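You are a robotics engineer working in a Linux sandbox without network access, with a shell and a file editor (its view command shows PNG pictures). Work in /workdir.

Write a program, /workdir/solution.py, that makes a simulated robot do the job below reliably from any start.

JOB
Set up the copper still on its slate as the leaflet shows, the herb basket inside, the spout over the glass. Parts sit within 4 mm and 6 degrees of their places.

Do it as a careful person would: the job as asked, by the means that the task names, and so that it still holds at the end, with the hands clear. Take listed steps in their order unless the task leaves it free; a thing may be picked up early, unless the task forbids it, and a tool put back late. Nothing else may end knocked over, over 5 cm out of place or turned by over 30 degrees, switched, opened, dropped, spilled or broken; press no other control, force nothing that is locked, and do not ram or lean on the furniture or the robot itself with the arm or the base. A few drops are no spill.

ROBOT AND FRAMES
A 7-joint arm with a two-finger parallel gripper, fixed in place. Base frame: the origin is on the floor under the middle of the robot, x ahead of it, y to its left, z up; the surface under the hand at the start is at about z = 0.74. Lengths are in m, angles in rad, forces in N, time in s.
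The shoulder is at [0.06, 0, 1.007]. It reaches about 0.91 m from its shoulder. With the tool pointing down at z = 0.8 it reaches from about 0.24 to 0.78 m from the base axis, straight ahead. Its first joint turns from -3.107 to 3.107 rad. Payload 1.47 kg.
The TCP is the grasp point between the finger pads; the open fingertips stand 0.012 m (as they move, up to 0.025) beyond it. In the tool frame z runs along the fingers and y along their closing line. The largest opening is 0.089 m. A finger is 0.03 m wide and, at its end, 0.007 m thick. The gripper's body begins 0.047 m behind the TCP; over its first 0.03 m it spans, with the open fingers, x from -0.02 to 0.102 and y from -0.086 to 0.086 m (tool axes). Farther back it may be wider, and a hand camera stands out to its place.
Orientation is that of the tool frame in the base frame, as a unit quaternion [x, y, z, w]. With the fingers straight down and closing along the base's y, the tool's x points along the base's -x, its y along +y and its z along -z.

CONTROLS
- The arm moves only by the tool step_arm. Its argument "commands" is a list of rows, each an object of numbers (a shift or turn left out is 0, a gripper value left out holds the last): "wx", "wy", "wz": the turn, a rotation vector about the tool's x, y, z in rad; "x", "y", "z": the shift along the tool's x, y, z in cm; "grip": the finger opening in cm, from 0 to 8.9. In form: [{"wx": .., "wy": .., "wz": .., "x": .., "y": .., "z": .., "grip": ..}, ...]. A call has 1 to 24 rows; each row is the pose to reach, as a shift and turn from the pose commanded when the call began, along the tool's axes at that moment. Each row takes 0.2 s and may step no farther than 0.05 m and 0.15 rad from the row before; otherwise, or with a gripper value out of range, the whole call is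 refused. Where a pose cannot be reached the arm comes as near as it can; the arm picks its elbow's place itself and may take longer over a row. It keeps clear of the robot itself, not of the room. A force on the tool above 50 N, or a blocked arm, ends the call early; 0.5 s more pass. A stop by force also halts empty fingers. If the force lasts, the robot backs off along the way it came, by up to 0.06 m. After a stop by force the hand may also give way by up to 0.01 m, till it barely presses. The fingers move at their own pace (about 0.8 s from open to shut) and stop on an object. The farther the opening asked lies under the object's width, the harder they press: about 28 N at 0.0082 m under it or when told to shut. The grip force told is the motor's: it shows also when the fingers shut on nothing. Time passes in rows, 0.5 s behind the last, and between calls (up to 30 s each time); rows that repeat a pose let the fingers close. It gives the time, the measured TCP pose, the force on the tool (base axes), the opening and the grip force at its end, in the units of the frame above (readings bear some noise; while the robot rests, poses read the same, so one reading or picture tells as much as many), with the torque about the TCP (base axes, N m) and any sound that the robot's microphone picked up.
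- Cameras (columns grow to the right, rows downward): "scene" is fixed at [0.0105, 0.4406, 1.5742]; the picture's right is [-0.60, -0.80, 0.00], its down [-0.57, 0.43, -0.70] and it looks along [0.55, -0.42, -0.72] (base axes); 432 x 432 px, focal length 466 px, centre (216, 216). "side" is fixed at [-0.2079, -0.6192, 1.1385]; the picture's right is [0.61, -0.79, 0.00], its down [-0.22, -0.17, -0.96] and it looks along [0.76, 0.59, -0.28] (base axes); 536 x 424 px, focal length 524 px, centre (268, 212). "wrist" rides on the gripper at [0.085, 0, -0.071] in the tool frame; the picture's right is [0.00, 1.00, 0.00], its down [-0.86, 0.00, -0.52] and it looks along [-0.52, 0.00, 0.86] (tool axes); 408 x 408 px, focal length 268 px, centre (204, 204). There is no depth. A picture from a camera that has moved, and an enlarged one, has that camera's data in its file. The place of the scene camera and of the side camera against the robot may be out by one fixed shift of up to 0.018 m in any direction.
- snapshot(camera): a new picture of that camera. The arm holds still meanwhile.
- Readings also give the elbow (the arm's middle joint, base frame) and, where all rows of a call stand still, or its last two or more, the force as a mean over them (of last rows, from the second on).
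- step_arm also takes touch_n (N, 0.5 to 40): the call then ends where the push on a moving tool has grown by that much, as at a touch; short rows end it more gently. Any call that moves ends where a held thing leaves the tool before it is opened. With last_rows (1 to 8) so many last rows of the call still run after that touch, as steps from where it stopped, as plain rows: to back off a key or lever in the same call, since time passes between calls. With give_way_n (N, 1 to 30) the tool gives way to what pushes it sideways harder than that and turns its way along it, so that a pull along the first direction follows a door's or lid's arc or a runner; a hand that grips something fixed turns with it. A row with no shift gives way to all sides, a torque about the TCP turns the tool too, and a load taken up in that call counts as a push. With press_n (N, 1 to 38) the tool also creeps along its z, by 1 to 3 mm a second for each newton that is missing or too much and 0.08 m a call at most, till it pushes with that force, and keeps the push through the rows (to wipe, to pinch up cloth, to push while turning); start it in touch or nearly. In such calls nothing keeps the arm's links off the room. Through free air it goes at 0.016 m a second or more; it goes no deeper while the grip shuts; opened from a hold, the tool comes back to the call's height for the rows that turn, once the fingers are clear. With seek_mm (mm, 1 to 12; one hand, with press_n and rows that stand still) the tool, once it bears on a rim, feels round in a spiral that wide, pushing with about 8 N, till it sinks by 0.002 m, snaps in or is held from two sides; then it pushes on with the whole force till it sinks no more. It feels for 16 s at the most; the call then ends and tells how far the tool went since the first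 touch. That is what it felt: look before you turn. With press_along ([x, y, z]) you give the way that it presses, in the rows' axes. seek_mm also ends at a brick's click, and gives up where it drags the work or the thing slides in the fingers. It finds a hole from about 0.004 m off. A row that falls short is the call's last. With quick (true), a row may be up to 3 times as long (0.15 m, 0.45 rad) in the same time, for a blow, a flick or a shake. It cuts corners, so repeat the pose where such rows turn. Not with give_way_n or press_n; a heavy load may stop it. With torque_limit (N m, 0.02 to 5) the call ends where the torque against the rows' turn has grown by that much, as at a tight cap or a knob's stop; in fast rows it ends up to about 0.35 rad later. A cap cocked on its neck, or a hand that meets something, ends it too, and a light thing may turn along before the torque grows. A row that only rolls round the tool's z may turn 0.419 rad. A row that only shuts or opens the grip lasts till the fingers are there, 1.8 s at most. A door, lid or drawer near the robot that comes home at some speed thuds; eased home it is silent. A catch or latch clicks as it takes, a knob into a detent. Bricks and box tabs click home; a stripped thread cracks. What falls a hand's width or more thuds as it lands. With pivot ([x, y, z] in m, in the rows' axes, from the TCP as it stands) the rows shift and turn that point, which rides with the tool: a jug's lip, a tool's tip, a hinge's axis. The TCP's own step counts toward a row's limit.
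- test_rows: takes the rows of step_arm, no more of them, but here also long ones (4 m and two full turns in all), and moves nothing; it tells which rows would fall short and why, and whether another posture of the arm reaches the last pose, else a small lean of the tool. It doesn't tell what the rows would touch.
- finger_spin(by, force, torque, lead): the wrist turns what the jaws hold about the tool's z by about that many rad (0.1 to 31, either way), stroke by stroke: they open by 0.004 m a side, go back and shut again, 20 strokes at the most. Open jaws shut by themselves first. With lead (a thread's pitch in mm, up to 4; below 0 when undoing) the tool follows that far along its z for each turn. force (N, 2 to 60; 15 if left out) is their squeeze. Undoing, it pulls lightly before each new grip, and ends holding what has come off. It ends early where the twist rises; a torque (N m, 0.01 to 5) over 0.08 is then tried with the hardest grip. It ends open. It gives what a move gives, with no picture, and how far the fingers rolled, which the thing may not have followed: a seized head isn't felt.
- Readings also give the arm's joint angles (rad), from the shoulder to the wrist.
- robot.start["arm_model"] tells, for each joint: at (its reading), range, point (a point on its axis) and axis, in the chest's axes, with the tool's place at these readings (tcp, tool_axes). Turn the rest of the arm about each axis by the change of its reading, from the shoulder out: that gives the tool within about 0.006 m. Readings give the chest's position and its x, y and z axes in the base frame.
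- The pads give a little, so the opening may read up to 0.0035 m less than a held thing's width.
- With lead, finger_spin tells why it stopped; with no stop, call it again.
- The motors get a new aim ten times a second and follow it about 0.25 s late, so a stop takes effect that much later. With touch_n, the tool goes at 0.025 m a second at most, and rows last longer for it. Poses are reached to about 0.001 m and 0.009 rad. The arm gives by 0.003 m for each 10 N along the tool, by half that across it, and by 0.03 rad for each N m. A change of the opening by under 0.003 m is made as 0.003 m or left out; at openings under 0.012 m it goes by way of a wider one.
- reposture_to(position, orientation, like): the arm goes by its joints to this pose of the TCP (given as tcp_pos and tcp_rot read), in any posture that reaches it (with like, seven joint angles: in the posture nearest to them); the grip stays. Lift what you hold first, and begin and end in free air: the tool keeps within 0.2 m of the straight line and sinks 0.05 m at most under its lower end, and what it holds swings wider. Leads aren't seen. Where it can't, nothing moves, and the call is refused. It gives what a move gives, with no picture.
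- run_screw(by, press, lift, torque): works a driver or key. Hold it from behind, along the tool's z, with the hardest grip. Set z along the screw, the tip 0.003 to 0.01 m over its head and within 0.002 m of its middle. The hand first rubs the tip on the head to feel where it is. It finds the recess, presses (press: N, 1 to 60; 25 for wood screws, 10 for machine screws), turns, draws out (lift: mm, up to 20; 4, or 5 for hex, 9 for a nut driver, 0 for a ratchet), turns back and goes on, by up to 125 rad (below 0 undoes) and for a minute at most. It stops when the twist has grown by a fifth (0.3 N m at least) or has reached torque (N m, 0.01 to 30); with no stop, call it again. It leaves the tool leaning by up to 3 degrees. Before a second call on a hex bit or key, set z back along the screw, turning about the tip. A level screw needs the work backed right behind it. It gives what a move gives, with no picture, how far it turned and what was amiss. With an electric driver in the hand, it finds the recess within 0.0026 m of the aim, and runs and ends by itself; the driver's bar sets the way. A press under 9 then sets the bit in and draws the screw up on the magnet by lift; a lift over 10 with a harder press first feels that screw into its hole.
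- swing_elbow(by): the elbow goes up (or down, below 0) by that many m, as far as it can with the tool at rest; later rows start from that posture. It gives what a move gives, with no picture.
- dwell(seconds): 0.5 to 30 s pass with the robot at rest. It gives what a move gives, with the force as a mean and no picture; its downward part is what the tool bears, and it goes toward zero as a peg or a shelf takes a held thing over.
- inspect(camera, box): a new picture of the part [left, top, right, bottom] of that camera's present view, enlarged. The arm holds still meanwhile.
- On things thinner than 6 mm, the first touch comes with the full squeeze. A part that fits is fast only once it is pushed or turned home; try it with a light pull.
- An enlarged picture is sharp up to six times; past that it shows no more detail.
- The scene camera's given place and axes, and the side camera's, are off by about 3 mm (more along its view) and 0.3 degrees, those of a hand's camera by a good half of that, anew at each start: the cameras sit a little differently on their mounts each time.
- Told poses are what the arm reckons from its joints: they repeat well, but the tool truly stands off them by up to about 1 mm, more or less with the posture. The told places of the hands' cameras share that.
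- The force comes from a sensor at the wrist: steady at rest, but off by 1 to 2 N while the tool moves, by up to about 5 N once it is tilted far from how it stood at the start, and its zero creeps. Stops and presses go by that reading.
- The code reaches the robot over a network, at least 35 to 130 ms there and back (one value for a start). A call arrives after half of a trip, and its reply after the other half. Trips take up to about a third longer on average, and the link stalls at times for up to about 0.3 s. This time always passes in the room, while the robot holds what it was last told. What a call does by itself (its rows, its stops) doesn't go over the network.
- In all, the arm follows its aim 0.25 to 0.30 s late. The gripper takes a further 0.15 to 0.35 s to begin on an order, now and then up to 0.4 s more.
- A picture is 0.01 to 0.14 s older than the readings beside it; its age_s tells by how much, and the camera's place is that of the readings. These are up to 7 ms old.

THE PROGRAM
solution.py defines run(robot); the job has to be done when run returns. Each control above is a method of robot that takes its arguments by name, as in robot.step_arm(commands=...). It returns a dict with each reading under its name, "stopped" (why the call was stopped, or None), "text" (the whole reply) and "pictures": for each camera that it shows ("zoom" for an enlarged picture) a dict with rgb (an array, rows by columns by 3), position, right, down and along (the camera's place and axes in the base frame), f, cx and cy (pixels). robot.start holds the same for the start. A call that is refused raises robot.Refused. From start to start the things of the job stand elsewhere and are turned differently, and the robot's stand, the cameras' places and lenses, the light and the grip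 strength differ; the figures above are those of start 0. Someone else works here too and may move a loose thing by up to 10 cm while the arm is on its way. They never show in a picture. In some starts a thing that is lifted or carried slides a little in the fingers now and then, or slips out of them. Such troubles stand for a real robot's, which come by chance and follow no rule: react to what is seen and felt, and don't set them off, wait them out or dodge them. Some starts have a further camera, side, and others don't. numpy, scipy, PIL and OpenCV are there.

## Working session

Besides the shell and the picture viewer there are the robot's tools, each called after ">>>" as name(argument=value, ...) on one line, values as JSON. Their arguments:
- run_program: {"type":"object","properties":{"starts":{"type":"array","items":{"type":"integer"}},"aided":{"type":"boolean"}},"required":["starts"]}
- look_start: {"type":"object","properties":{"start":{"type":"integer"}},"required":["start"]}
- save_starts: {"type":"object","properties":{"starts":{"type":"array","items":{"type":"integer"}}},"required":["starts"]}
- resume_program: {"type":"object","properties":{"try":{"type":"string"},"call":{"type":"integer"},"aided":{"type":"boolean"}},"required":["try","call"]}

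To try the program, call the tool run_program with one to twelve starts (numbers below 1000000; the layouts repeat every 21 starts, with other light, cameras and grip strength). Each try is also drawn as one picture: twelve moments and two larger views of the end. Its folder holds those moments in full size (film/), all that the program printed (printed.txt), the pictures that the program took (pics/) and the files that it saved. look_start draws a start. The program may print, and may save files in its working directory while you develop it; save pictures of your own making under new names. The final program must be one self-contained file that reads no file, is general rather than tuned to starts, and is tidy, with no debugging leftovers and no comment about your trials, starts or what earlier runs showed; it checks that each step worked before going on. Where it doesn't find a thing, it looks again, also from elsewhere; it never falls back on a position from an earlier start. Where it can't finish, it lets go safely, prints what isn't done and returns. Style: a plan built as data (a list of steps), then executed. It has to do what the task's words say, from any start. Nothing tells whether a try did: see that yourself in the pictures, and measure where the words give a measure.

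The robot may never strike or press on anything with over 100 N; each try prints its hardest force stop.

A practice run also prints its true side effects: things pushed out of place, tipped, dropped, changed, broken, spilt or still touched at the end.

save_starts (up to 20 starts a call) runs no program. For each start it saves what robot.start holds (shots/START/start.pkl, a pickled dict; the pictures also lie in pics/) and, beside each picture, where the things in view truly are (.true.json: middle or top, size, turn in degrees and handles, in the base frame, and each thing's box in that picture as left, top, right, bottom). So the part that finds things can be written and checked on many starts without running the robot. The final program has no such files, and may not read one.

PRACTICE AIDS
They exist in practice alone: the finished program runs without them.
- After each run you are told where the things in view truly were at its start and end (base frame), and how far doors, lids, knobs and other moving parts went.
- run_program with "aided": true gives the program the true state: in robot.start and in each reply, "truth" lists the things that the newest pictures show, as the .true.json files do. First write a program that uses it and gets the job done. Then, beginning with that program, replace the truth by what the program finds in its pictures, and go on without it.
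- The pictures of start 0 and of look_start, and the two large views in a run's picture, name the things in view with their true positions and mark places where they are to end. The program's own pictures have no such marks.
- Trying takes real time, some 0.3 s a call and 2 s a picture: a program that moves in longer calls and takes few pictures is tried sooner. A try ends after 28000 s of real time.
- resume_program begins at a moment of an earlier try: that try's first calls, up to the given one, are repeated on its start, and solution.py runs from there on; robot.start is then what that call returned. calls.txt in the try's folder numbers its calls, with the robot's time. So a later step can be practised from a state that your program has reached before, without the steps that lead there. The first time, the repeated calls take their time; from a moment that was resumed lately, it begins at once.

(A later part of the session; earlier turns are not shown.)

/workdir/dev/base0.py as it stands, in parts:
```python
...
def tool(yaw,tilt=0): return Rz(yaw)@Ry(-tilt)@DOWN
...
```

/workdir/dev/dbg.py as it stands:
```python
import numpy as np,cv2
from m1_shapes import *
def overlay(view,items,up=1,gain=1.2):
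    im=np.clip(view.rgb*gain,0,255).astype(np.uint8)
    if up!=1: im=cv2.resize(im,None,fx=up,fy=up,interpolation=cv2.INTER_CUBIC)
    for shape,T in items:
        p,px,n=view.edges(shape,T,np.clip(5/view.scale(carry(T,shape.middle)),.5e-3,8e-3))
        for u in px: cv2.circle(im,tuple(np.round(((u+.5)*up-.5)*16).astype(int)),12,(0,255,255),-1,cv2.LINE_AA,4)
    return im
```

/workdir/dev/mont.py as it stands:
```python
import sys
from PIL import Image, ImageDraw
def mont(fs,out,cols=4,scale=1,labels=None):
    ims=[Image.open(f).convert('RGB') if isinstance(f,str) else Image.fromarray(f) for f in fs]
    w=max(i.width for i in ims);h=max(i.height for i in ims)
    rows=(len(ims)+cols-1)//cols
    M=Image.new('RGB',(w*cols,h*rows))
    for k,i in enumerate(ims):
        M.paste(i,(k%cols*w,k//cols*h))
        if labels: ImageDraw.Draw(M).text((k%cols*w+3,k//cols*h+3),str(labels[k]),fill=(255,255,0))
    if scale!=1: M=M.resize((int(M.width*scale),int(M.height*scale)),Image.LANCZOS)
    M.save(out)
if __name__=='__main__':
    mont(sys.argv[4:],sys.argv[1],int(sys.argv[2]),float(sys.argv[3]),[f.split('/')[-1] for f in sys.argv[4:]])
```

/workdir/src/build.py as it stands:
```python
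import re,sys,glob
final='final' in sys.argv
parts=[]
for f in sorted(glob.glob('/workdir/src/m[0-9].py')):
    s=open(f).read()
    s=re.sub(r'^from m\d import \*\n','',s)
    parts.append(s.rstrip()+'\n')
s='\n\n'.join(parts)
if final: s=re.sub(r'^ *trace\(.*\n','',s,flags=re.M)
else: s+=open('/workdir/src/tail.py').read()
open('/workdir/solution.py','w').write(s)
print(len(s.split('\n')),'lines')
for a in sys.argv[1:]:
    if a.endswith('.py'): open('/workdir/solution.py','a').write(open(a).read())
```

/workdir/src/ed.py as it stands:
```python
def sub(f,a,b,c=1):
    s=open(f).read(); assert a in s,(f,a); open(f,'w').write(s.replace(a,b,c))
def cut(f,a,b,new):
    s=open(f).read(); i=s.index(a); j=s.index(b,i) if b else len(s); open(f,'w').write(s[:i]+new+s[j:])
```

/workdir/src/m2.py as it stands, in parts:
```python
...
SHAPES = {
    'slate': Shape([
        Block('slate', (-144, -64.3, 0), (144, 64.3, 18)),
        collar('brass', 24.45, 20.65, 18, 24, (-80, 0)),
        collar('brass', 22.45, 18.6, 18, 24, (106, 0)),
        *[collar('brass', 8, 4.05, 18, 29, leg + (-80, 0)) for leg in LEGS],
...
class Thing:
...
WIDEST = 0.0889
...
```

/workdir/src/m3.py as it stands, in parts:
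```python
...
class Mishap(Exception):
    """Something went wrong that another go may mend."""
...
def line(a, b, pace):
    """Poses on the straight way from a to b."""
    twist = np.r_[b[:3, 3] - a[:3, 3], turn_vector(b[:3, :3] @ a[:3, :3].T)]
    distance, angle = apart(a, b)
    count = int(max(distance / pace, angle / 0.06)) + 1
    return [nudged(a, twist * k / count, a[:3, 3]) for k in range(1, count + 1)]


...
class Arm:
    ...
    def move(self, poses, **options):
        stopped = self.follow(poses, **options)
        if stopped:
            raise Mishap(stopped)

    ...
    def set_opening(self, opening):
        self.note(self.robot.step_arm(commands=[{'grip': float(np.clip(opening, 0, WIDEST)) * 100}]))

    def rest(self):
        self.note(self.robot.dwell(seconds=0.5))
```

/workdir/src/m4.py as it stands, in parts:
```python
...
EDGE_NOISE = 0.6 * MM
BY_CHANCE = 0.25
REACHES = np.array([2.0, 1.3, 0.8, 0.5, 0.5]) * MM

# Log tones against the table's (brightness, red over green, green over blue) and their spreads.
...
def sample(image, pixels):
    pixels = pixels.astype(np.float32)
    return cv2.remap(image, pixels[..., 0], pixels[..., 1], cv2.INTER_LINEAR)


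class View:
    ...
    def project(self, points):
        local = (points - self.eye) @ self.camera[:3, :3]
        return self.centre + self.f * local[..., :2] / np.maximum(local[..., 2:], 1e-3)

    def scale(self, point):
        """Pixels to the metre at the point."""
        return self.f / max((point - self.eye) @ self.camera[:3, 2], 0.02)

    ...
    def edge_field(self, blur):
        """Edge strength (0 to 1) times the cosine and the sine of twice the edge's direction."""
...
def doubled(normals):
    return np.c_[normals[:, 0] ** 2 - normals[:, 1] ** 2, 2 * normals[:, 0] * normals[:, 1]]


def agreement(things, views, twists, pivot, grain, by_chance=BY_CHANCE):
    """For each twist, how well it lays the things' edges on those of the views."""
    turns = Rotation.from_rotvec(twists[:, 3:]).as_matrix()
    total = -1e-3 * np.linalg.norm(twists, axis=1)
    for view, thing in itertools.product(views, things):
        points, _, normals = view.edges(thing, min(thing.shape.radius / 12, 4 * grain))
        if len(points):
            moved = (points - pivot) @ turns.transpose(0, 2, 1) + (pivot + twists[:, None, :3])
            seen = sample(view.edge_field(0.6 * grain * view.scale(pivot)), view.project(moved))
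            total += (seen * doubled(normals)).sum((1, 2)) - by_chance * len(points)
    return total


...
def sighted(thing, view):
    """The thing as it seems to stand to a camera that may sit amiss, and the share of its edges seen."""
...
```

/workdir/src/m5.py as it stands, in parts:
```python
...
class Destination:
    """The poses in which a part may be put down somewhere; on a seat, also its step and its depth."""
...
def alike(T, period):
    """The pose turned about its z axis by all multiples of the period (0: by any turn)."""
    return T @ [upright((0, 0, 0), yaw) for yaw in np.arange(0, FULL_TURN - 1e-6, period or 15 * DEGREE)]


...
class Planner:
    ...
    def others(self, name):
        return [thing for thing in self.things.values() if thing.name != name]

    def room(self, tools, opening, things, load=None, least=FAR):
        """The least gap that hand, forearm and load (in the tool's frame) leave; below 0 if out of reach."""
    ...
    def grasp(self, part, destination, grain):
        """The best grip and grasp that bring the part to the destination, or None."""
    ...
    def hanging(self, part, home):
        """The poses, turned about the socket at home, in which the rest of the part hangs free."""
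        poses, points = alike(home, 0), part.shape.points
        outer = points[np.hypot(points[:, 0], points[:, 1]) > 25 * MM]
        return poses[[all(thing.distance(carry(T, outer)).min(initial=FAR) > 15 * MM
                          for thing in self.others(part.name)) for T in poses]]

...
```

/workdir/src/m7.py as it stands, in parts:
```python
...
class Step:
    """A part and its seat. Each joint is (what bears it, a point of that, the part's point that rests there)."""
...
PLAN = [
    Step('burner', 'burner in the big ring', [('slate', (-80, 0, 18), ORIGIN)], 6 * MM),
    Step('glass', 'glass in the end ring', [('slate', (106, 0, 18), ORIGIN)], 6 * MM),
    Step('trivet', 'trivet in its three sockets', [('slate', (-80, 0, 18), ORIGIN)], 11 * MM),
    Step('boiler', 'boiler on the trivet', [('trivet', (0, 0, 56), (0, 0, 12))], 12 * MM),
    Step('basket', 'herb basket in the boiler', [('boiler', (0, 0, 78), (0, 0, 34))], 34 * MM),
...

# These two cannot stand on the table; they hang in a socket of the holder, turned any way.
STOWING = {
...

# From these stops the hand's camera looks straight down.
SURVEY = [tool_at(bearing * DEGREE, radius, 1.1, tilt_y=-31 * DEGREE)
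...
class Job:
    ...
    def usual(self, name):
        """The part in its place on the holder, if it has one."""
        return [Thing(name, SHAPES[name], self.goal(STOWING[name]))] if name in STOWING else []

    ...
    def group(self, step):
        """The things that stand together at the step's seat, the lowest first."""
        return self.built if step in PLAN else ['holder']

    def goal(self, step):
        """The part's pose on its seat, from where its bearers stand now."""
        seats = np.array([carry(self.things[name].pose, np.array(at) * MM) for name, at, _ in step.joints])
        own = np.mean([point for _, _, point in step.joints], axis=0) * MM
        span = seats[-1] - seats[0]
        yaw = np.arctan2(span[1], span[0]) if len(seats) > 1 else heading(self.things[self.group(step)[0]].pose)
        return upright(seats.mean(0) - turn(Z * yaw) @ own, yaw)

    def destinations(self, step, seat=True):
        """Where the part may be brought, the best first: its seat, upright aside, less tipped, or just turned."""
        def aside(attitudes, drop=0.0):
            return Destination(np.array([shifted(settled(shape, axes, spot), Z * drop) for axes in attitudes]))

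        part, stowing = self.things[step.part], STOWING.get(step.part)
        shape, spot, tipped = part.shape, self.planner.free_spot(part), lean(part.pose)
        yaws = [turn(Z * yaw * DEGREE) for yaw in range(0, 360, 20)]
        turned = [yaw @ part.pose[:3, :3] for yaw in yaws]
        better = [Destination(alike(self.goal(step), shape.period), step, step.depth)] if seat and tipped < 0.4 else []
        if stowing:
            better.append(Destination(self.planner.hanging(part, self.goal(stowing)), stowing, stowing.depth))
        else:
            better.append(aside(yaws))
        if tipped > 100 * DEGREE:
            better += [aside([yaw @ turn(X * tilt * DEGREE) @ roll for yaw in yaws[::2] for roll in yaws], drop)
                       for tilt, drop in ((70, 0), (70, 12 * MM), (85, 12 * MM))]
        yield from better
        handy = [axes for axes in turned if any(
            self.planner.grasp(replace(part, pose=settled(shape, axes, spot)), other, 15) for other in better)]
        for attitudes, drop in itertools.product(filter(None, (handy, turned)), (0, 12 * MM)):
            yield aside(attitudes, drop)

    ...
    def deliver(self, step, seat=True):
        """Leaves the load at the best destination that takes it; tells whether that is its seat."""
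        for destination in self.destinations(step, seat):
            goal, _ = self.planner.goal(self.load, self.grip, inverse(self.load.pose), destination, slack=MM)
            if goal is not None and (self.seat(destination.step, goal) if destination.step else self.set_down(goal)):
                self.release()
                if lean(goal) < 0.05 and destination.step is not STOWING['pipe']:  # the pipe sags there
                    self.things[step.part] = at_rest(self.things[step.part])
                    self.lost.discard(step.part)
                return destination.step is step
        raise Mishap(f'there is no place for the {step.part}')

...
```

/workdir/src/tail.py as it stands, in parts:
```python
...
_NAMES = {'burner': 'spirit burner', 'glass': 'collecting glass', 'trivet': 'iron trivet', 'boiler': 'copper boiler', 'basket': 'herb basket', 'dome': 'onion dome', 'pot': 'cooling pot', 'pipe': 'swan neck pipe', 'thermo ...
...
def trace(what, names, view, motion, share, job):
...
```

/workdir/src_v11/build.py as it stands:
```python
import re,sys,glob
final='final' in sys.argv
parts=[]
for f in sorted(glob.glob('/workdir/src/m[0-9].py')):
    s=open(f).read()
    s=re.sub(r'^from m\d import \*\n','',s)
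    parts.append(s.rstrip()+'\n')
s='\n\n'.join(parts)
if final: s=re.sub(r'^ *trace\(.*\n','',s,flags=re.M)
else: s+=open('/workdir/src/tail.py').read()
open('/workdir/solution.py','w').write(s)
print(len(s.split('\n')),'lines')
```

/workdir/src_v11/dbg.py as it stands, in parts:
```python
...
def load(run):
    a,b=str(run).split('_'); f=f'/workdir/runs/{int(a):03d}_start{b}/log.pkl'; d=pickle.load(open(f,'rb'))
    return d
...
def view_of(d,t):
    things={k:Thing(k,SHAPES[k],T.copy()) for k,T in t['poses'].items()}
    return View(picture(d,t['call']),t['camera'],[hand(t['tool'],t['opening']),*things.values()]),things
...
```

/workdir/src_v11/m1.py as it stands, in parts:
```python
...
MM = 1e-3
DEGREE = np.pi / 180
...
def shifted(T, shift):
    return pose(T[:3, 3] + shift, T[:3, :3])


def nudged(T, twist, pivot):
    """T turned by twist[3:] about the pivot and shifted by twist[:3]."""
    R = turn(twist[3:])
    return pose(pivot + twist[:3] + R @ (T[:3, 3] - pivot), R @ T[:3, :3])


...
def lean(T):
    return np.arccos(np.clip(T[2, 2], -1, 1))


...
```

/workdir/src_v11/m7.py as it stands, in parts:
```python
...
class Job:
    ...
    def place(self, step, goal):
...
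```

View /workdir/pics/m.png

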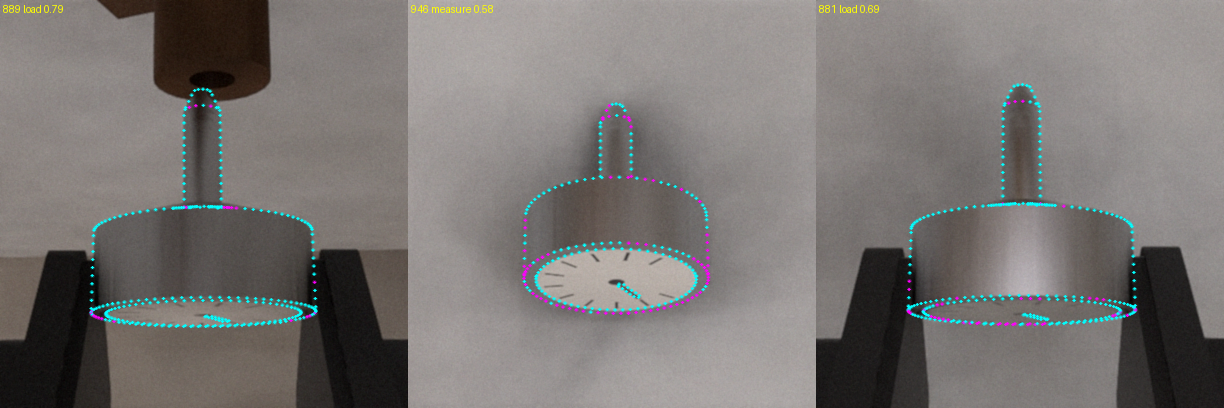

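```bash
cd /workdir/src; cat > /tmp/p4.py <<'E'
import sys; sys.path.insert(0,'/workdir/src')
from dbg import *
d=load(sys.argv[1])
for k in range(int(sys.argv[3]),int(sys.argv[4])):
    n,kw,rep=d['log'][k]
    t=[t for t in rep.get('truth') or [] if t['name']==S._NAMES[sys.argv[2]]]
    print(k,n,len(kw.get('commands',[])),'%.1f'%rep.get('time',0),np.array(rep.get('tcp_pos',[]))*1000,rep.get('width'),rep.get('wrist_force'),rep.get('heard') or '',(rep.get('stopped') or '')[:40],[(x['centre'],x['tilt']) for x in t])
E
python /tmp/p4.py 12_7 thermometer 304 319; cat > /tmp/p5.py <<'E'
import sys,resource,time; sys.path.insert(0,'/workdir/src')
from dbg import *
d=load('12_9'); t=d['trace'][0]; v,th=view_of(d,t)
print(resource.getrusage(0).ru_maxrss/1e3); t0=time.time(); sighted(th['slate'],v); print(resource.getrusage(0).ru_maxrss/1e3,time.time()-t0)
E
python /tmp/p5.py; ulimit -a | grep -i mem; cat /sys/fs/cgroup/memory.max 2>/dev/null; cat /sys/fs/cgroup/memory.events 2>/dev/null
```

```text
304 inspect 0 0.0 [] None None   [([0.48, -0.113, 0.756], 0)]
305 step_arm 24 474.3 [ 479.6 -112.5 1049. ] 0.0216 [-0.1, 0.2, 0.3]   [([0.48, -0.113, 0.756], 0)]
306 step_arm 6 476.1 [ 479.6 -112.9  856. ] 0.0216 [0.4, 0.3, 0.0]   [([0.48, -0.113, 0.756], 0)]
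307 step_arm 1 477.5 [ 478.9 -112.7  855.2] 0.0416 [0.1, 0.0, 0.0]   [([0.48, -0.113, 0.756], 0)]
308 dwell 0 478.5 [ 478.9 -112.7  855.3] 0.0416 [0.1, 0.1, 0.0]   [([0.48, -0.113, 0.756], 0)]
309 inspect 0 0.0 [] None None   [([0.48, -0.113, 0.756], 0)]
310 step_arm 1 479.6 [ 480.1 -112.5  845.7] 0.0416 [0.0, 0.5, 0.3]   [([0.433, -0.089, 0.756], 72)]
311 step_arm 13 482.8 [ 480.5 -113.4  786. ] 0.0416 [0.3, -0.1, 0.5]   [([0.478, -0.12, 0.75], 57)]
312 step_arm 1 483.6 [ 480.1 -112.3  786.1] 0.0416 [0.5, 0.0, 0.4]   [([0.478, -0.12, 0.75], 57)]
313 step_arm 1 484.4 [ 479.7 -113.   784.9] 0.0416 [0.2, 0.1, 0.2]   [([0.478, -0.12, 0.75], 57)]
314 step_arm 1 485.2 [ 479.7 -113.   786.2] 0.0416 [0.3, 0.3, 0.2]   [([0.478, -0.12, 0.75], 57)]
315 dwell 0 486.3 [ 479.7 -112.9  786.1] 0.0416 [0.2, 0.4, 0.1]   [([0.478, -0.12, 0.75], 57)]
316 inspect 0 0.0 [] None None   [([0.478, -0.12, 0.75], 57)]
317 step_arm 1 487.4 [ 479.7 -112.8  786.1] 0.0416 [0.2, 0.2, 0.2]   [([0.478, -0.12, 0.75], 57)]
318 step_arm 7 489.4 [ 480.9 -113.2  856.4] 0.0416 [-0.1, 0.1, 0.0]   [([0.478, -0.12, 0.75], 57)]
124.956
1134.648 1.2100322246551514
max locked memory           (kbytes, -l) 8192
max memory size             (kbytes, -m) unlimited
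virtual memory              (kbytes, -v) unlimited
```

```bash
cd /workdir/src; cat > /tmp/e1.py <<'E'
import sys; sys.path.insert(0,'/workdir/src')
from ed import *
f='m4.py'
cut(f,"        if len(points):\n            moved = (points - pivot)","    return total\n","""        field = view.edge_field(0.6 * grain * view.scale(pivot))
        for first in range(0, len(twists) if len(points) else 0, BATCH):
            some = slice(first, first + BATCH)
            moved = (points - pivot) @ turns[some].transpose(0, 2, 1) + (pivot + twists[some, None, :3])
            seen = sample(field, view.project(moved))
            total[some] += (seen * doubled(normals)).sum((1, 2)) - by_chance * len(points)
""")
sub(f,"BY_CHANCE = 0.25\n","BY_CHANCE = 0.25\nBATCH = 100\n")
f='m7.py'
cut(f,"# These two cannot stand","# From these stops",'''# These two cannot stand on the table. Righted, they hang in a socket, turned any way, for a new grasp.
STOWING = {
    'pipe': Step('pipe', 'pipe on its holder', [('holder', (0, 0, 67), (0, 0, 51))], 14 * MM),
    'thermometer': replace(PLAN[-1], task='thermometer hung in the pipe'),
}

''')
sub(f,"return self.built if step in PLAN else ['holder']","return ['holder'] if step is STOWING['pipe'] else self.built")
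sub(f,'''        """The part in its place on the holder, if it has one."""
        return [Thing(name, SHAPES[name], self.goal(STOWING[name]))] if name in STOWING else []''',
'''        """The pipe as it waits on its holder; the other things have no usual place."""
        return [Thing(name, SHAPES[name], self.goal(STOWING[name]))] if name == 'pipe' else []''')
cut(f,"        better = [Destination(alike(self.goal(step)","        if tipped > 100",'''        better = []
        if seat and (tipped < 0.4 or step.part == 'thermometer'):
            better.append(Destination(alike(self.goal(step), shape.period), step, step.depth))
        if stowing and (seat or step.part == 'pipe'):
            better.append(Destination(self.planner.hanging(part, self.goal(stowing)), stowing, stowing.depth))
        if not stowing:
            better.append(aside(yaws))
''')
sub(f,"if lean(goal) < 0.05 and destination.step is not STOWING['pipe']:  # the pipe sags there","if lean(goal) < 0.05 and destination.step is not STOWING['pipe']:  # the pipe sags there")
E
python /tmp/e1.py && python build.py; python /tmp/p5.py; python t_lie.py 0 0 thermometer;python t_lie.py 0 1 thermometer; python t_lie.py 6 2 thermometer; sed -n '/def destinations/,/def choose/p' m7.py
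```

```text
1722 lines
124.852
140.252 0.5821244716644287
thermometer  180-> 70 w 5 park [-37.23   0.65   0.78  59.03  -0.6  -75.  ] [-37.22   0.53   0.77 -32.78   0.    34.86] 7.5 2.5  16.2s
thermometer   57->  0 w30 seat [-36.77   0.68   0.77 -29.22  -0.     0.  ] [  8.31   0.5    1.01  87.5    0.   -57.36] 8.1 9.2  2.4s
thermometer   90->  0 w30 seat [-38.32   0.65   0.77  72.17   0.   -15.  ] [  7.38   0.5    1.01 -79.96  -0.    75.  ] 3.6 10.4  2.4s
thermometer  180-> 70 w 5 park [-37.35   0.66   0.78  68.7   -0.13 -75.  ] [-37.22   0.53   0.77 -32.78   0.    34.55] 7.6 2.6  15.2s
thermometer   57->  0 w30 seat [-37.97   0.65   0.77  64.98   0.   -15.  ] [  8.67   0.5    1.02 -92.86  -0.    42.36] 4.6 9.9  2.4s
thermometer   90->  0 w30 seat [-38.23   0.68   0.77 -66.53   0.    15.  ] [  7.38   0.5    1.01 100.04   0.   -75.  ] 3.6 11.2  2.4s
thermometer  180-> 70 w 5 park [-40.     0.57   0.78 -29.    -0.13 -75.  ] [-44.11   0.53   0.77  14.11   0.    34.55] 7.6 2.6  16.0s
thermometer   57->  0 w30 seat [-41.48   0.61   0.77 -12.99  -0.    15.  ] [  2.89   0.49   1.02  92.92  -0.   -42.36] 4.6 9.9  2.7s
thermometer   90->  0 w30 seat [-42.18   0.56   0.77  26.17   0.   -15.  ] [  1.63   0.5    1.01 -74.21   0.    75.  ] 3.6 10.4  2.6s
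    def destinations(self, step, seat=True):
        """Where the part may be brought, the best first: its seat, upright aside, less tipped, or just turned."""
        def aside(attitudes, drop=0.0):
            return Destination(np.array([shifted(settled(shape, axes, spot), Z * drop) for axes in attitudes]))

        part, stowing = self.things[step.part], STOWING.get(step.part)
        shape, spot, tipped = part.shape, self.planner.free_spot(part), lean(part.pose)
        yaws = [turn(Z * yaw * DEGREE) for yaw in range(0, 360, 20)]
        turned = [yaw @ part.pose[:3, :3] for yaw in yaws]
        better = []
        if seat and (tipped < 0.4 or step.part == 'thermometer'):
            better.append(Destination(alike(self.goal(step), shape.period), step, step.depth))
        if stowing and (seat or step.part == 'pipe'):
            better.append(Destination(self.planner.hanging(part, self.goal(stowing)), stowing, stowing.depth))
        if not stowing:
            better.append(aside(yaws))
        if tipped > 100 * DEGREE:
            better += [aside([yaw @ turn(X * tilt * DEGREE) @ roll for yaw in yaws[::2] for roll in yaws], drop)
                       for tilt, drop in ((70, 0), (70, 12 * MM), (85, 12 * MM))]
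        yield from better
        handy = [axes for axes in turned if any(
            self.planner.grasp(replace(part, pose=settled(shape, axes, spot)), other, 15) for other in better)]
        for attitudes, drop in itertools.product(filter(None, (handy, turned)), (0, 12 * MM)):
            yield aside(attitudes, drop)

    def choose(self, step):
```

```bash
cd /workdir/src; cat > h_drop.py <<'E'

# ======== practice harness: lets each part fall once
_DROP = 'burner glass trivet boiler basket dome pot pipe thermometer'.split()
_pick = Job.pick; _dropped = set()
def _pick2(s, step):
    _pick(s, step)
    if step.part in _DROP and step.part not in _dropped:
        _dropped.add(step.part)
        rng = np.random.default_rng(int(abs(s.robot.start['tcp_pos'][0]) * 1e4) + len(_dropped) + int(s.lens['f'] * 100))
        for _ in range(30):
            a, tilt, h = rng.uniform(0, 7), rng.uniform(10, 55) * DEGREE, rng.uniform(.01, .05)
            T = nudged(s.arm.tool, np.r_[0, 0, h, tilt * np.cos(a), tilt * np.sin(a), 0], s.arm.tool[:3, 3])
            up = shifted(s.arm.tool, Z * h)
            if s.planner.room(line(up, T, .01), WIDEST, s.planner.others(step.part), s.load) > 5 * MM: break
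        else: T = up
        back = s.arm.tool
        s.arm.move(line(s.arm.tool, up, .01) + line(up, T, .01))
        s.arm.set_opening(WIDEST); s.arm.rest(); s.arm.move(line(s.arm.tool, shifted(up, Z * .04), .01)); s.arm.set_opening(0.001)
        raise Mishap('DROPPED at %.0f deg, %.0f mm' % (tilt / DEGREE, h / MM))
Job.pick = _pick2
_do = Job.do
def _do2(s, step):
    try: _do(s, step)
    except Mishap as e:
        if step.part not in ('burner', 'glass', 'basket'): raise
        print('GAVE UP', step.part); s.load = None; s.arm.set_opening(WIDEST)
Job.do = _do2
GOES = 6
E
python build.py h_drop.py; cat > brief.py <<'E'
import sys,glob,re
for r in sys.argv[1:]:
  a,_,b=r.partition('_')
  for f in sorted(glob.glob(f'/workdir/runs/{int(a):03d}_start{b or "*"}/trace.txt')):
    print('==',f.split('/')[-2]); on=False; last=None
    for l in open(f):
        p=l.split()
        if len(p)>2 and p[1]=='gripped': on=True
        if not on and not (len(p)>1 and p[1]=='MISHAP'): continue
        if len(p)>3 and p[1] in('load','measure'):
            v=[np for np in re.findall(r'\[([^\]]*)\]',l)]
            big=len(v)>2 and max(abs(float(x)) for x in v[2].split())>2.5
            if float(p[3])>.5 and not big: continue
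        if len(p)>3 and p[1]=='lowered':
            if abs(float(p[3]))<2: continue
            l=' '.join(p[:4])
        if len(p)>3 and p[1]=='gripped' and abs(float(l.split()[-1].strip(']') or l.split()[-2]))<20 and last!='find': continue
        if len(p)>1 and p[1]=='study': continue
        if len(p)>1 and p[1] in ('find','gripped'): last=p[1]
        print(re.sub(' +',' ',l.strip()).replace('; the commanded pose is now the measured one','')[:175])
E
```

```text
1722 lines
```

>>> run_program(starts=[10,11], aided=true)

```text
start 10: the program ran to its end; ended at 1883 s after 843 calls; force stops 0; side effects: none; picture: runs/013_start10/film.png
truly, at the start (base frame, m): spirit burner middle [0.417, -0.091, 0.759], turned -171.0 degrees; collecting glass middle [0.327, -0.296, 0.762], turned -29.0 degrees; iron trivet middle [0.483, 0.259, 0.768], turned -12.0 degrees; copper boiler middle [0.502, 0.071, 0.779], turned 19.0 degrees; herb basket middle [0.706, 0.301, 0.767], turned -98.0 degrees; onion dome middle [0.509, -0.456, 0.776], turned 105.0 degrees; cooling pot middle [0.517, -0.602, 0.787], turned -174.0 degrees; swan neck pipe middle [0.631, -0.467, 0.803], turned -73.0 degrees; thermometer middle [0.651, -0.385, 0.756], turned -140.0 degrees; slate still base middle [0.55, -0.15, 0.778], turned -90.0 degrees
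truly, at the end (base frame, m): spirit burner middle [0.55, -0.069, 0.777], turned -169.0 degrees; collecting glass middle [0.359, -0.344, 0.759], turned 9.0 degrees; iron trivet middle [0.548, -0.067, 0.786], turned 30.0 degrees; copper boiler middle [0.55, -0.07, 0.841], turned -15.0 degrees; herb basket middle [0.55, -0.07, 0.873], turned -139.0 degrees; onion dome middle [0.717, -0.584, 0.767], turned 129.0 degrees; cooling pot middle [0.517, -0.602, 0.787], turned -174.0 degrees; swan neck pipe middle [0.631, -0.467, 0.803], turned -73.0 degrees; thermometer middle [0.651, -0.385, 0.756], turned -140.0 degrees; slate still base middle [0.55, -0.15, 0.778], turned -90.0 degrees
burner DROPPED at 20 deg, 11 mm
glass DROPPED at 38 deg, 18 mm
glass the glass is nowhere to be seen
glass the glass is nowhere to be seen
glass the glass is nowhere to be seen
glass the glass is nowhere to be seen
glass the glass is nowhere to be seen
GAVE UP glass
trivet DROPPED at 14 deg, 18 mm
boiler the boiler is not between the fingers
boiler DROPPED at 52 deg, 36 mm
basket DROPPED at 14 deg, 41 mm
dome DROPPED at 53 deg, 25 mm
dome the arm fell short of its aim
dome the arm fell short of its aim
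dome there is no way to take the dome
dome there is no way to take the dome
dome there is no way to take the dome
Stopped: the dome would not go to its seat.
Not done: glass in the end ring.
Not done: dome on the boiler.
Not done: cooling pot in its stand, spout over the glass.
Not done: pipe in dome and pot.
Not done: thermometer in the pipe.
calls 844 cpu 559 sim 1882

start 11: the program ran to its end; ended at 1924 s after 913 calls; force stops 0; side effects: hs cooler is still touched; picture: runs/013_start11/film.png
truly, at the start (base frame, m): spirit burner middle [0.646, 0.246, 0.759], turned 160.0 degrees; collecting glass middle [0.391, 0.022, 0.762], turned -159.0 degrees; iron trivet middle [0.336, 0.418, 0.768], turned 142.0 degrees; copper boiler middle [0.541, 0.275, 0.779], turned -15.0 degrees; herb basket middle [0.65, 0.388, 0.767], turned 102.0 degrees; onion dome middle [0.36, -0.203, 0.776], turned 167.0 degrees; cooling pot middle [0.573, -0.183, 0.787], turned 162.0 degrees; swan neck pipe middle [0.695, -0.233, 0.803], turned -90.0 degrees; thermometer middle [0.478, -0.304, 0.756], turned -52.0 degrees
truly, at the end (base frame, m): spirit burner middle [0.55, 0.131, 0.777], turned 147.0 degrees; collecting glass middle [0.461, 0.032, 0.759], turned 91.0 degrees; iron trivet middle [0.548, 0.132, 0.786], turned 30.0 degrees; copper boiler middle [0.551, 0.13, 0.841], turned -15.0 degrees; herb basket middle [0.551, 0.13, 0.873], turned 15.0 degrees; onion dome middle [0.55, 0.131, 0.904], turned -151.0 degrees; cooling pot middle [0.665, -0.25, 0.793], turned -90.0 degrees; swan neck pipe middle [0.709, -0.231, 0.803], turned -97.0 degrees; thermometer middle [0.478, -0.304, 0.756], turned -52.0 degrees; pipe holder middle [0.706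, -0.256, 0.774], turned -96.0 degrees; slate still base middle [0.55, 0.05, 0.778], turned -90.0 degrees; copper still leaflet middle [0.849, 0.114, 0.873], turned -97.0 degrees
burner DROPPED at 33 deg, 19 mm
glass DROPPED at 29 deg, 35 mm
glass the glass is nowhere to be seen
glass the glass is nowhere to be seen
glass the glass is nowhere to be seen
glass the glass is nowhere to be seen
glass the glass is nowhere to be seen
GAVE UP glass
trivet DROPPED at 32 deg, 48 mm
boiler DROPPED at 16 deg, 15 mm
basket DROPPED at 38 deg, 35 mm
dome DROPPED at 36 deg, 33 mm
pot DROPPED at 37 deg, 48 mm
pot there is no free way
pot there is no free way
pot there is no free way
pot there is no free way
pot there is no free way
Stopped: the pot would not go to its seat.
The hand could not withdraw: there is no free way.
Not done: glass in the end ring.
Not done: cooling pot in its stand, spout over the glass.
Not done: pipe in dome and pot.
Not done: thermometer in the pipe.
calls 914 cpu 515 sim 1924
```

```bash
cd /workdir/src; python brief.py 13 | awk 'length>0' | grep -v "nowhere" | uniq | head -120
```

```text
== 013_start10
63 MISHAP burner 0.00 DROPPED at 20 deg, 11 mm tcp [417.1 -90. 852.5] w 0.0 true [0.427, -0.089, 0.759] 0
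77 seek burner 0.00 true [427. -89. 759.] 0 0.51 [428. -88.] 0.02 [428. -44.] 1.00 [416.9 -90.62]
87 find burner 0.40 all [0.4 0.4 0.35 0.35 0.36 0.15 0.35 0.35 0.36] leans [0, 0, 180, 180, 180, 124, 180, 180, 180] err [-0.01 0.65 -0.34] yaw -0.0 tilt 0/0
99 gripped burner 40.00 station [-13.49 0.38 0.78 -1.33 0.08 0.24]
135 MISHAP glass 0.00 DROPPED at 38 deg, 18 mm tcp [ 326.1 -295.7 875.5] w 0.0 true [0.359, -0.344, 0.759] 85
149 seek glass 0.00 true [ 359. -344. 759.] 85 0.26 [ 360. -332.] 0.12 [ 356. -380.]
159 find glass 0.11 all [0.11 0.04 0.02 0.03 0.03 0.03 0.02 0.06] leans [86, 85, 90, 87, 91, 81, 99, 160] err [0.26 0.32 0.28] yaw -0.0 tilt 86/85
159 find glass 0.11 all [0.11 0.05 0.03 0.06 0.05 0.06 0.03 0.03] leans [86, 69, 115, 160, 69, 161, 86, 147] err [0.25 0.32 0.49] yaw -0.0 tilt 86/85
169 find glass 0.04 all [0.04 0.02 0.04 0.04 0.04 0.04 0.03 0.03] leans [87, 93, 72, 106, 85, 93, 74, 72] err [-8.11 -5.19 -3.52] yaw 0.0 tilt 85/85
169 find glass 0.05 all [0.05 0.02 0.04 0.03 0.03 0.04 0.03 0.03] leans [111, 117, 69, 84, 145, 85, 88, 160] err [-32.9 -10.44 20.82] yaw -0.0 tilt 111/85
187 seek glass 0.00 true [ 359. -344. 759.] 85 0.26 [ 360. -332.] 0.12 [ 356. -380.]
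197 find glass 0.11 all [0.11 0.04 0.03 0.02 0.03 0.02 0.03 0.03] leans [86, 84, 91, 150, 86, 106, 82, 89] err [0.11 0.22 0.32] yaw 0.0 tilt 86/85
197 find glass 0.11 all [0.11 0.06 0.03 0.06 0.06 0.06 0.03 0.01] leans [86, 69, 148, 163, 69, 161, 83, 147] err [0.09 0.25 0.44] yaw 0.0 tilt 86/85
207 find glass 0.04 all [0.04 0.02 0.03 0.03 0.04 0.04 0.02 0.03] leans [86, 92, 85, 84, 104, 93, 70, 72] err [-14.79 -7.62 5.91] yaw 0.0 tilt 104/85
207 find glass 0.04 all [0.04 0.04 0.04 0.04 0.02 0.04 0.04 0.03] leans [112, 73, 112, 73, 114, 86, 145, 10] err [-31.53 -10.16 24.86] yaw -0.0 tilt 112/85
221 seek glass 0.00 true [ 359. -344. 759.] 85 0.25 [ 356. -332.] 0.12 [ 356. -380.]
231 find glass 0.12 all [0.12 0.04 0.02 0.03 0.03 0.03 0.06 0.02] leans [86, 84, 88, 88, 86, 85, 70, 100] err [0.05 0.01 0.18] yaw -0.0 tilt 86/85
231 find glass 0.11 all [0.11 0.03 0.06 0.06 0.06 0.03 0.06 0.06] leans [85, 148, 70, 162, 69, 115, 162, 161] err [0.08 0.06 0.04] yaw -0.0 tilt 85/85
241 find glass 0.04 all [0.04 0.03 0.02 0.02 0.03 0.03 0.02 0.02] leans [86, 92, 113, 91, 88, 94, 76, 69] err [-8.04 -5.22 -3.52] yaw -0.0 tilt 86/85
241 find glass 0.06 all [0.03 0.03 0.02 0.04 0.02 0.06 0.04 0.03] leans [102, 92, 114, 72, 113, 72, 88, 147] err [ 7.48 -3.76 6.45] yaw 0.0 tilt 72/85
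259 seek glass 0.00 true [ 359. -344. 759.] 85 0.25 [ 356. -332.] 0.12 [ 356. -380.]
269 find glass 0.11 all [0.11 0.04 0.03 0.03 0.03 0.02 0.03 0.03] leans [86, 87, 83, 90, 87, 88, 86, 72] err [0.12 0.22 0.31] yaw 0.0 tilt 86/85
269 find glass 0.11 all [0.11 0.05 0.03 0.05 0.06 0.03 0.05 0.03] leans [86, 70, 116, 70, 161, 112, 161, 86] err [0.14 0.22 0.39] yaw -0.0 tilt 86/85
279 find glass 0.05 all [0.04 0.03 0.03 0.02 0.05 0.03 0.03 0.02] leans [87, 91, 116, 116, 103, 95, 71, 83] err [ -6.09 -4.8 -14.04] yaw 0.0 tilt 103/85
279 find glass 0.04 all [0.04 0.03 0.03 0.03 0.03 0.04 0.02 0.03] leans [92, 115, 116, 92, 116, 87, 150, 147] err [-8.3 -5.76 -3.97] yaw 0.0 tilt 87/85
293 seek glass 0.00 true [ 359. -344. 759.] 85 0.25 [ 360. -332.] 0.10 [ 356. -380.]
303 find glass 0.12 all [0.12 0.04 0.04 0.03 0.03 0.03 0.03 0.06] leans [86, 86, 85, 92, 90, 85, 83, 161] err [0.07 0.03 0.3 ] yaw -0.0 tilt 86/85
303 find glass 0.12 all [0.12 0.06 0.03 0.06 0.06 0.06 0.03 0.03] leans [86, 69, 117, 162, 69, 163, 116, 88] err [0.15 0.02 0.46] yaw -0.0 tilt 86/85
313 find glass 0.04 all [0.04 0.04 0.04 0.03 0.03 0.03 0.03 0.04] leans [92, 74, 88, 78, 116, 93, 72, 73] err [-6.01 -4.63 -6.03] yaw 0.0 tilt 92/85
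313 find glass 0.07 all [0.03 0.03 0.05 0.07 0.03 0.04 0.03 0.03] leans [93, 116, 111, 72, 112, 86, 148, 147] err [ 7.48 -3.03 6.51] yaw 0.0 tilt 72/85
331 seek glass 0.00 true [ 359. -344. 759.] 85 0.25 [ 360. -332.] 0.10 [ 356. -380.]
341 find glass 0.11 all [0.11 0.04 0.06 0.03 0.02 0.04 0.03 0.06] leans [86, 85, 104, 88, 98, 70, 84, 163] err [0.36 0.01 0.18] yaw -0.0 tilt 86/85
341 find glass 0.11 all [0.11 0.05 0.03 0.06 0.05 0.06 0.03 0.03] leans [86, 69, 115, 163, 69, 164, 117, 88] err [ 0.35 -0. 0.25] yaw -0.0 tilt 86/85
351 find glass 0.04 all [0.04 0.04 0.04 0.03 0.04 0.04 0.03 0.04] leans [86, 92, 88, 115, 96, 87, 71, 92] err [-8.2 -5.75 -4.24] yaw 0.0 tilt 86/85
351 find glass 0.04 all [0.04 0.03 0.04 0.03 0.04 0.04 0.03 0.03] leans [92, 115, 92, 122, 86, 21, 147, 19] err [-8.19 -5.83 -4.57] yaw -0.0 tilt 86/85
365 seek glass 0.00 true [ 359. -344. 759.] 85 0.26 [ 360. -332.] 0.11 [ 356. -380.]
375 find glass 0.12 all [0.12 0.06 0.04 0.02 0.02 0.03 0.03 0.03] leans [86, 104, 84, 82, 99, 85, 84, 99] err [0.11 0.1 0.3 ] yaw 0.0 tilt 86/85
375 find glass 0.12 all [0.12 0.03 0.06 0.06 0.06 0.06 0.03 0.03] leans [86, 115, 69, 160, 69, 161, 117, 89] err [0.1 0.13 0.36] yaw 0.0 tilt 86/85
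385 find glass 0.05 all [0.04 0.03 0.03 0.05 0.03 0.03 0.03 0.05] leans [85, 91, 87, 111, 116, 95, 70, 110] err [-33.17 -10.42 19.83] yaw 0.0 tilt 110/85
385 find glass 0.04 all [0.03 0.03 0.03 0.03 0.02 0.04 0.04 0.03] leans [92, 82, 91, 116, 116, 86, 18, 152] err [-8.09 -6.65 -4.64] yaw -0.0 tilt 86/85
403 seek glass 0.00 true [ 359. -344. 759.] 85 0.26 [ 360. -332.] 0.11 [ 356. -380.]
413 find glass 0.11 all [0.11 0.05 0.02 0.03 0.02 0.04 0.02 0.06] leans [85, 105, 83, 89, 88, 70, 94, 161] err [0.17 0.1 0.34] yaw -0.0 tilt 85/85
413 find glass 0.11 all [0.11 0.05 0.03 0.06 0.05 0.06 0.03 0.03] leans [85, 69, 116, 163, 69, 161, 119, 89] err [0.16 0.11 0.38] yaw -0.0 tilt 85/85
423 find glass 0.04 all [0.04 0.03 0.03 0.03 0.04 0.02 0.03 0.03] leans [86, 93, 86, 99, 95, 116, 69, 91] err [-8.07 -5.85 -3.58] yaw 0.0 tilt 86/85
423 find glass 0.04 all [0.03 0.03 0.02 0.03 0.03 0.04 0.03 0.04] leans [91, 94, 118, 90, 119, 86, 86, 18] err [-8.13 -5.85 -3.9 ] yaw 0.0 tilt 86/85
437 seek glass 0.00 true [ 359. -344. 759.] 85 0.25 [ 360. -332.] 0.11 [ 356. -380.]
447 find glass 0.11 all [0.11 0.04 0.03 0.03 0.03 0.05 0.03 0.08] leans [85, 84, 88, 84, 86, 68, 95, 101] err [0.14 0.19 0.27] yaw 0.0 tilt 85/85
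447 find glass 0.11 all [0.11 0.03 0.06 0.06 0.03 0.06 0.03 0.03] leans [86, 113, 69, 162, 85, 162, 87, 113] err [0.13 0.19 0.26] yaw -0.0 tilt 86/85
457 find glass 0.04 all [0.02 0.03 0.03 0.04 0.04 0.03 0.03 0.03] leans [113, 93, 81, 86, 57, 94, 71, 68] err [-8.08 -5.06 -3.51] yaw 0.0 tilt 86/85
457 find glass 0.06 all [0.03 0.03 0.02 0.03 0.06 0.06 0.04 0.03] leans [120, 92, 119, 117, 72, 72, 86, 147] err [ 7.4 -3. 6.51] yaw -0.0 tilt 72/85
475 seek glass 0.00 true [ 359. -344. 759.] 85 0.25 [ 360. -332.] 0.11 [ 356. -380.]
485 find glass 0.11 all [0.11 0.04 0.04 0.03 0.02 0.03 0.03 0.07] leans [86, 85, 84, 99, 92, 85, 86, 162] err [ 0.25 -0.03 0.15] yaw 0.0 tilt 86/85
485 find glass 0.11 all [0.11 0.06 0.03 0.06 0.06 0.06 0.04 0.03] leans [85, 69, 116, 69, 161, 163, 113, 86] err [ 0.23 -0.05 0.03] yaw 0.0 tilt 85/85
495 find glass 0.04 all [0.04 0.03 0.03 0.03 0.04 0.04 0.02 0.03] leans [89, 91, 116, 83, 55, 92, 72, 95] err [-7.48 -7.33 -5.36] yaw -0.0 tilt 89/85
495 find glass 0.06 all [0.03 0.03 0.06 0.03 0.03 0.04 0.04 0.03] leans [90, 81, 72, 118, 122, 84, 18, 146] err [ 7.63 -2.96 7.34] yaw -0.0 tilt 72/85
508 gripped trivet 84.80 station [31.19 0.49 0.8 46.63 0.07 0.09]
514 MISHAP trivet 0.00 DROPPED at 14 deg, 18 mm tcp [481.1 255.1 878.1] w 0.0 true [0.299, 0.349, 0.777] 67
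528 seek trivet 0.00 true [299. 349. 777.] 67 0.31 [332. 340.] 0.25 [308. 384.]
537 find trivet 0.42 all [0.42 0.42 0.21 0.21 0.42 0.2 0.05 0.42] leans [67, 67, 113, 113, 67, 113, 145, 67] err [0.24 0.03 0.03] yaw 0.0 tilt 67/67
549 gripped trivet 84.80 station [ 53.7 0.45 0.78 -25.02 -0.52 30.29]
601 measure boiler 0.06 d [2.05 0.79 0. ] r [ 0. 0. -0.] err [-78.56 -33.39 0. ] yaw 0.0 tilt 0.0/0
603 MISHAP boiler 0.00 the boiler is not between the fingers tcp [501.4 71.3 900.3] w 62.0 true [0.582, 0.105, 0.779] 0
617 seek boiler 0.00 true [582. 105. 779.] 0 0.61 [560. 96.] 0.51 [604. 124.]
627 find boiler 0.43 all [0.43 0.15 0.13 0.16 0.43 0.43 0.43 0.13] leans [0, 91, 116, 93, 0, 0, 0, 115] err [-0.16 0.02 -0.16] yaw -0.0 tilt 0/0
639 gripped boiler 50.00 station [11.37 0.53 0.83 3.69 -0.07 0.36]
645 MISHAP boiler 0.00 DROPPED at 52 deg, 36 mm tcp [581.7 105.8 931.6] w 0.0 true [0.654, 0.131, 0.779] 0
659 seek boiler 0.00 true [654. 131. 779.] 0 0.65 [632. 124.] 0.48 [676. 152.]
668 find boiler 0.43 all [0.43 0.15 0.15 0.13 0.43 0.43 0.43 0.43] leans [0, 90, 91, 115, 0, 0, 0, 0] err [-0.68 0.37 -0.11] yaw -0.0 tilt 0/0
680 gripped boiler 50.00 station [12.53 0.61 0.83 -3.58 0.03 0.34]
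717 MISHAP basket 0.00 DROPPED at 14 deg, 41 mm tcp [709.5 303.1 915.2] w 0.0 true [0.726, 0.265, 0.767] 0
731 seek basket 0.00 true [726. 265. 767.] 0 0.15 [712. 244.] 0.11 [712. 296.]
741 find basket 0.35 all [0.35 0.11 0.11 0.11 0.11 0.1 0.11 0.11] leans [0, 174, 175, 176, 166, 173, 166, 176] err [-0.45 -0.06 0.55] yaw -0.0 tilt 0/0
753 gripped basket 12.00 station [ 21.77 0.72 0.81 6.24 0.15 -15.08]
792 MISHAP dome 0.00 DROPPED at 53 deg, 25 mm tcp [ 508.5 -455.3 912.7] w 0.0 true [0.717, -0.584, 0.767] 122
806 seek dome 0.00 true [ 717. -584. 767.] 122 0.37 [ 720. -580.] 0.17 [ 764. -596.]
807 MISHAP dome 0.00 the arm fell short of its aim tcp [ 562.6 -423.2 1099.2] w 88.8 true [0.717, -0.584, 0.767] 122
809 MISHAP dome 0.00 the arm fell short of its aim tcp [ 557.7 -422.3 1100.6] w 88.8 true [0.717, -0.584, 0.767] 122
822 seek dome 0.00 true [ 717. -584. 767.] 122 0.38 [ 720. -580.] 0.16 [ 764. -600.] 1.00 [549.8 -69.51]
831 find dome 0.04 all [0.04 0. 0. 0. 0. 0. 0. 0. 0. ] leans [21, 126, 125, 149, 109, 126, 114, 89, 110] err [-160.02 515.11 114.1 ] yaw -0.0 tilt 21/122
831 find dome 0.04 all [0.04 0. 0. 0. 0. 0. 0. 0. 0. ] leans [21, 145, 147, 151, 68, 137, 127, 48, 73] err [-160.02 515.11 114.1 ] yaw -0.0 tilt 21/122
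838 find dome 0.41 all [0.41 0.1 0.09 0.13 0.29 0.12 0.13 0.1 ] leans [122, 120, 120, 155, 118, 70, 154, 106] err [ 0.23 0.97 -0.13] yaw 0.0 tilt 122/122
838 MISHAP dome 0.00 there is no way to take the dome tcp [ 669.6 -536.1 883.6] w 88.8 true [0.717, -0.584, 0.767] 122
839 MISHAP dome 0.00 there is no way to take the dome tcp [ 669.5 -536.1 883.5] w 88.8 true [0.717, -0.584, 0.767] 122
840 MISHAP dome 0.00 there is no way to take the dome tcp [ 669.5 -536.1 883.5] w 88.8 true [0.717, -0.584, 0.767] 122
== 013_start11
63 MISHAP burner 0.00 DROPPED at 33 deg, 19 mm tcp [645.5 247.3 859.6] w 0.0 true [0.644, 0.264, 0.759] 0
77 seek burner 0.00 true [644. 264. 759.] 0 0.51 [644. 264.] 0.03 [640. 308.] 1.00 [646.17 246.49]
87 find burner 0.38 all [0.11 0.38 0.34 0.34 0.25 0.33 0.34 0.16 0.12] leans [52, 0, 180, 180, 170, 180, 180, 167, 121] err [-0.53 0.28 -0.68] yaw -0.0 tilt 0/0
99 gripped burner 40.10 station [24.41 0.64 0.78 5.75 -0.14 -0.08]
135 MISHAP glass 0.00 DROPPED at 29 deg, 35 mm tcp [391.4 22.6 891.3] w 0.0 true [0.461, 0.032, 0.759] 85
149 seek glass 0.00 true [461. 32. 759.] 85 0.28 [452. 32.] 0.07 [392. 24.]
159 find glass 0.12 all [0.12 0.03 0.03 0.03 0.03 0.05 0.04 0.05] leans [87, 98, 80, 87, 150, 97, 88, 58] err [-0.15 0.08 0.06] yaw 0.0 tilt 87/85
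159 find glass 0.12 all [0.12 0.05 0.03 0.03 0.03 0.05 0.03 0.04] leans [87, 59, 83, 100, 113, 57, 109, 61] err [-0.15 0.08 -0.03] yaw -0.0 tilt 87/85
169 find glass 0.02 all [0. 0.02 0.01 0.01 0.01 0. 0.01 0.01 0.01] leans [8, 97, 83, 100, 81, 79, 100, 101, 85] err [-89.27 -10.58 -19.53] yaw 0.0 tilt 97/85
169 find glass 0.02 all [0. 0.02 0.01 0.01 0.01 0.01 0.01 0.01 0.01] leans [8, 96, 100, 84, 99, 86, 35, 55, 146] err [-89.92 -6.92 -14.3 ] yaw -0.0 tilt 96/85
190 seek glass 0.00 true [461. 32. 759.] 85 0.29 [452. 32.] 0.07 [392. 24.]
199 find glass 0.12 all [0.12 0.04 0.03 0.03 0.03 0.06 0.03 0.03] leans [86, 96, 83, 111, 102, 104, 110, 82] err [-0.08 0.28 0.09] yaw -0.0 tilt 86/85
199 find glass 0.12 all [0.12 0.03 0.03 0.04 0.03 0.03 0.05 0.02] leans [87, 77, 82, 96, 79, 111, 58, 145] err [-0.06 0.25 0.23] yaw -0.0 tilt 87/85
209 find glass 0.02 all [0. 0.02 0.01 0.01 0.01 0.01 0.01 0.01 0. ] leans [20, 97, 83, 99, 83, 99, 81, 99, 85] err [-89.98 0.95 -11.42] yaw -0.0 tilt 97/85
209 find glass 0.02 all [0. 0.02 0.01 0.01 0.01 0.01 0.01 0.01 0.02] leans [20, 97, 98, 81, 79, 98, 81, 55, 32] err [-29.84 11.48 43.07] yaw -0.0 tilt 32/85
223 seek glass 0.00 true [461. 32. 759.] 85 0.28 [452. 28.] 0.08 [392. 24.]
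233 find glass 0.12 all [0.12 0.03 0.04 0.03 0.03 0.06 0.02 0.03] leans [87, 82, 100, 68, 140, 104, 36, 78] err [-0.11 0.35 -0.02] yaw 0.0 tilt 87/85
233 find glass 0.12 all [0.05 0.12 0.05 0.03 0.03 0.02 0.04 0.03] leans [58, 87, 59, 110, 77, 128, 97, 73] err [-0.13 0.35 -0.14] yaw -0.0 tilt 87/85
243 find glass 0.01 all [0. 0.01 0.01 0.01 0.01 0. 0.01 0.01 0. ] leans [3, 97, 81, 98, 84, 80, 99, 99, 101] err [-89.8 -1.41 -14.25] yaw 0.0 tilt 97/85
243 find glass 0.01 all [0. 0.01 0.01 0.01 0.01 0.01 0.01 0.01 0.01] leans [3, 97, 98, 85, 99, 81, 80, 32, 55] err [-89.75 -14.71 -14.01] yaw -0.0 tilt 97/85
264 seek glass 0.00 true [461. 32. 759.] 85 0.29 [452. 32.] 0.08 [392. 24.]
273 find glass 0.11 all [0.11 0.04 0.03 0.03 0.03 0.05 0.03 0.02] leans [87, 54, 77, 77, 153, 99, 87, 102] err [ 0.06 0.07 -0.28] yaw 0.0 tilt 87/85
273 find glass 0.11 all [0.11 0.05 0.04 0.03 0.03 0.05 0.03 0.03] leans [87, 60, 95, 61, 84, 59, 77, 156] err [ 0.04 0.07 -0.36] yaw -0.0 tilt 87/85
283 find glass 0.02 all [0. 0.02 0.01 0.01 0. 0.01 0.01 0. 0. ] leans [36, 96, 85, 98, 80, 80, 98, 92, 80] err [-89.58 3.32 -14.13] yaw -0.0 tilt 96/85
283 find glass 0.01 all [0. 0.01 0.01 0.01 0.01 0.01 0.01 0.01 0. ] leans [36, 97, 83, 98, 80, 97, 130, 33, 76] err [-89.76 -15.03 -11.45] yaw -0.0 tilt 97/85
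297 seek glass 0.00 true [461. 32. 759.] 85 0.27 [452. 28.] 0.06 [392. 24.]
307 find glass 0.12 all [0.12 0.03 0.03 0.03 0.03 0.03 0.06 0.02] leans [87, 78, 111, 67, 140, 109, 97, 35] err [-0.13 0.28 -0.09] yaw 0.0 tilt 87/85
307 find glass 0.12 all [0.05 0.12 0.03 0.04 0.02 0.02 0.03 0.03] leans [58, 87, 82, 77, 109, 150, 60, 70] err [-0.19 0.28 -0.22] yaw -0.0 tilt 87/85
317 find glass 0.02 all [0. 0.02 0.01 0.01 0.01 0.01 0. 0. 0.01] leans [56, 96, 80, 99, 99, 97, 79, 84, 165] err [-89.65 3.29 -16.88] yaw 0.0 tilt 96/85
317 find glass 0.02 all [0. 0.02 0.01 0.01 0.01 0.01 0.01 0.01 0.01] leans [56, 96, 99, 79, 99, 80, 55, 41, 69] err [-89.8 -10.45 -12.51] yaw 0.0 tilt 96/85
338 seek glass 0.00 true [461. 32. 759.] 85 0.28 [452. 32.] 0.06 [392. 24.]
347 find glass 0.12 all [0.12 0.04 0.04 0.04 0.03 0.05 0.03 0.02] leans [87, 96, 77, 78, 140, 101, 71, 105] err [-0.17 0.36 0.12] yaw 0.0 tilt 87/85
347 find glass 0.12 all [0.12 0.05 0.05 0.03 0.03 0.04 0.03 0.02] leans [87, 58, 59, 77, 78, 94, 73, 145] err [-0.18 0.35 -0.05] yaw -0.0 tilt 87/85
357 find glass 0.02 all [0. 0.02 0.01 0.01 0.01 0.01 0.01 0.01 0. ] leans [29, 96, 80, 99, 80, 80, 99, 98, 83] err [-89.8 4.9 -15.71] yaw -0.0 tilt 96/85
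```

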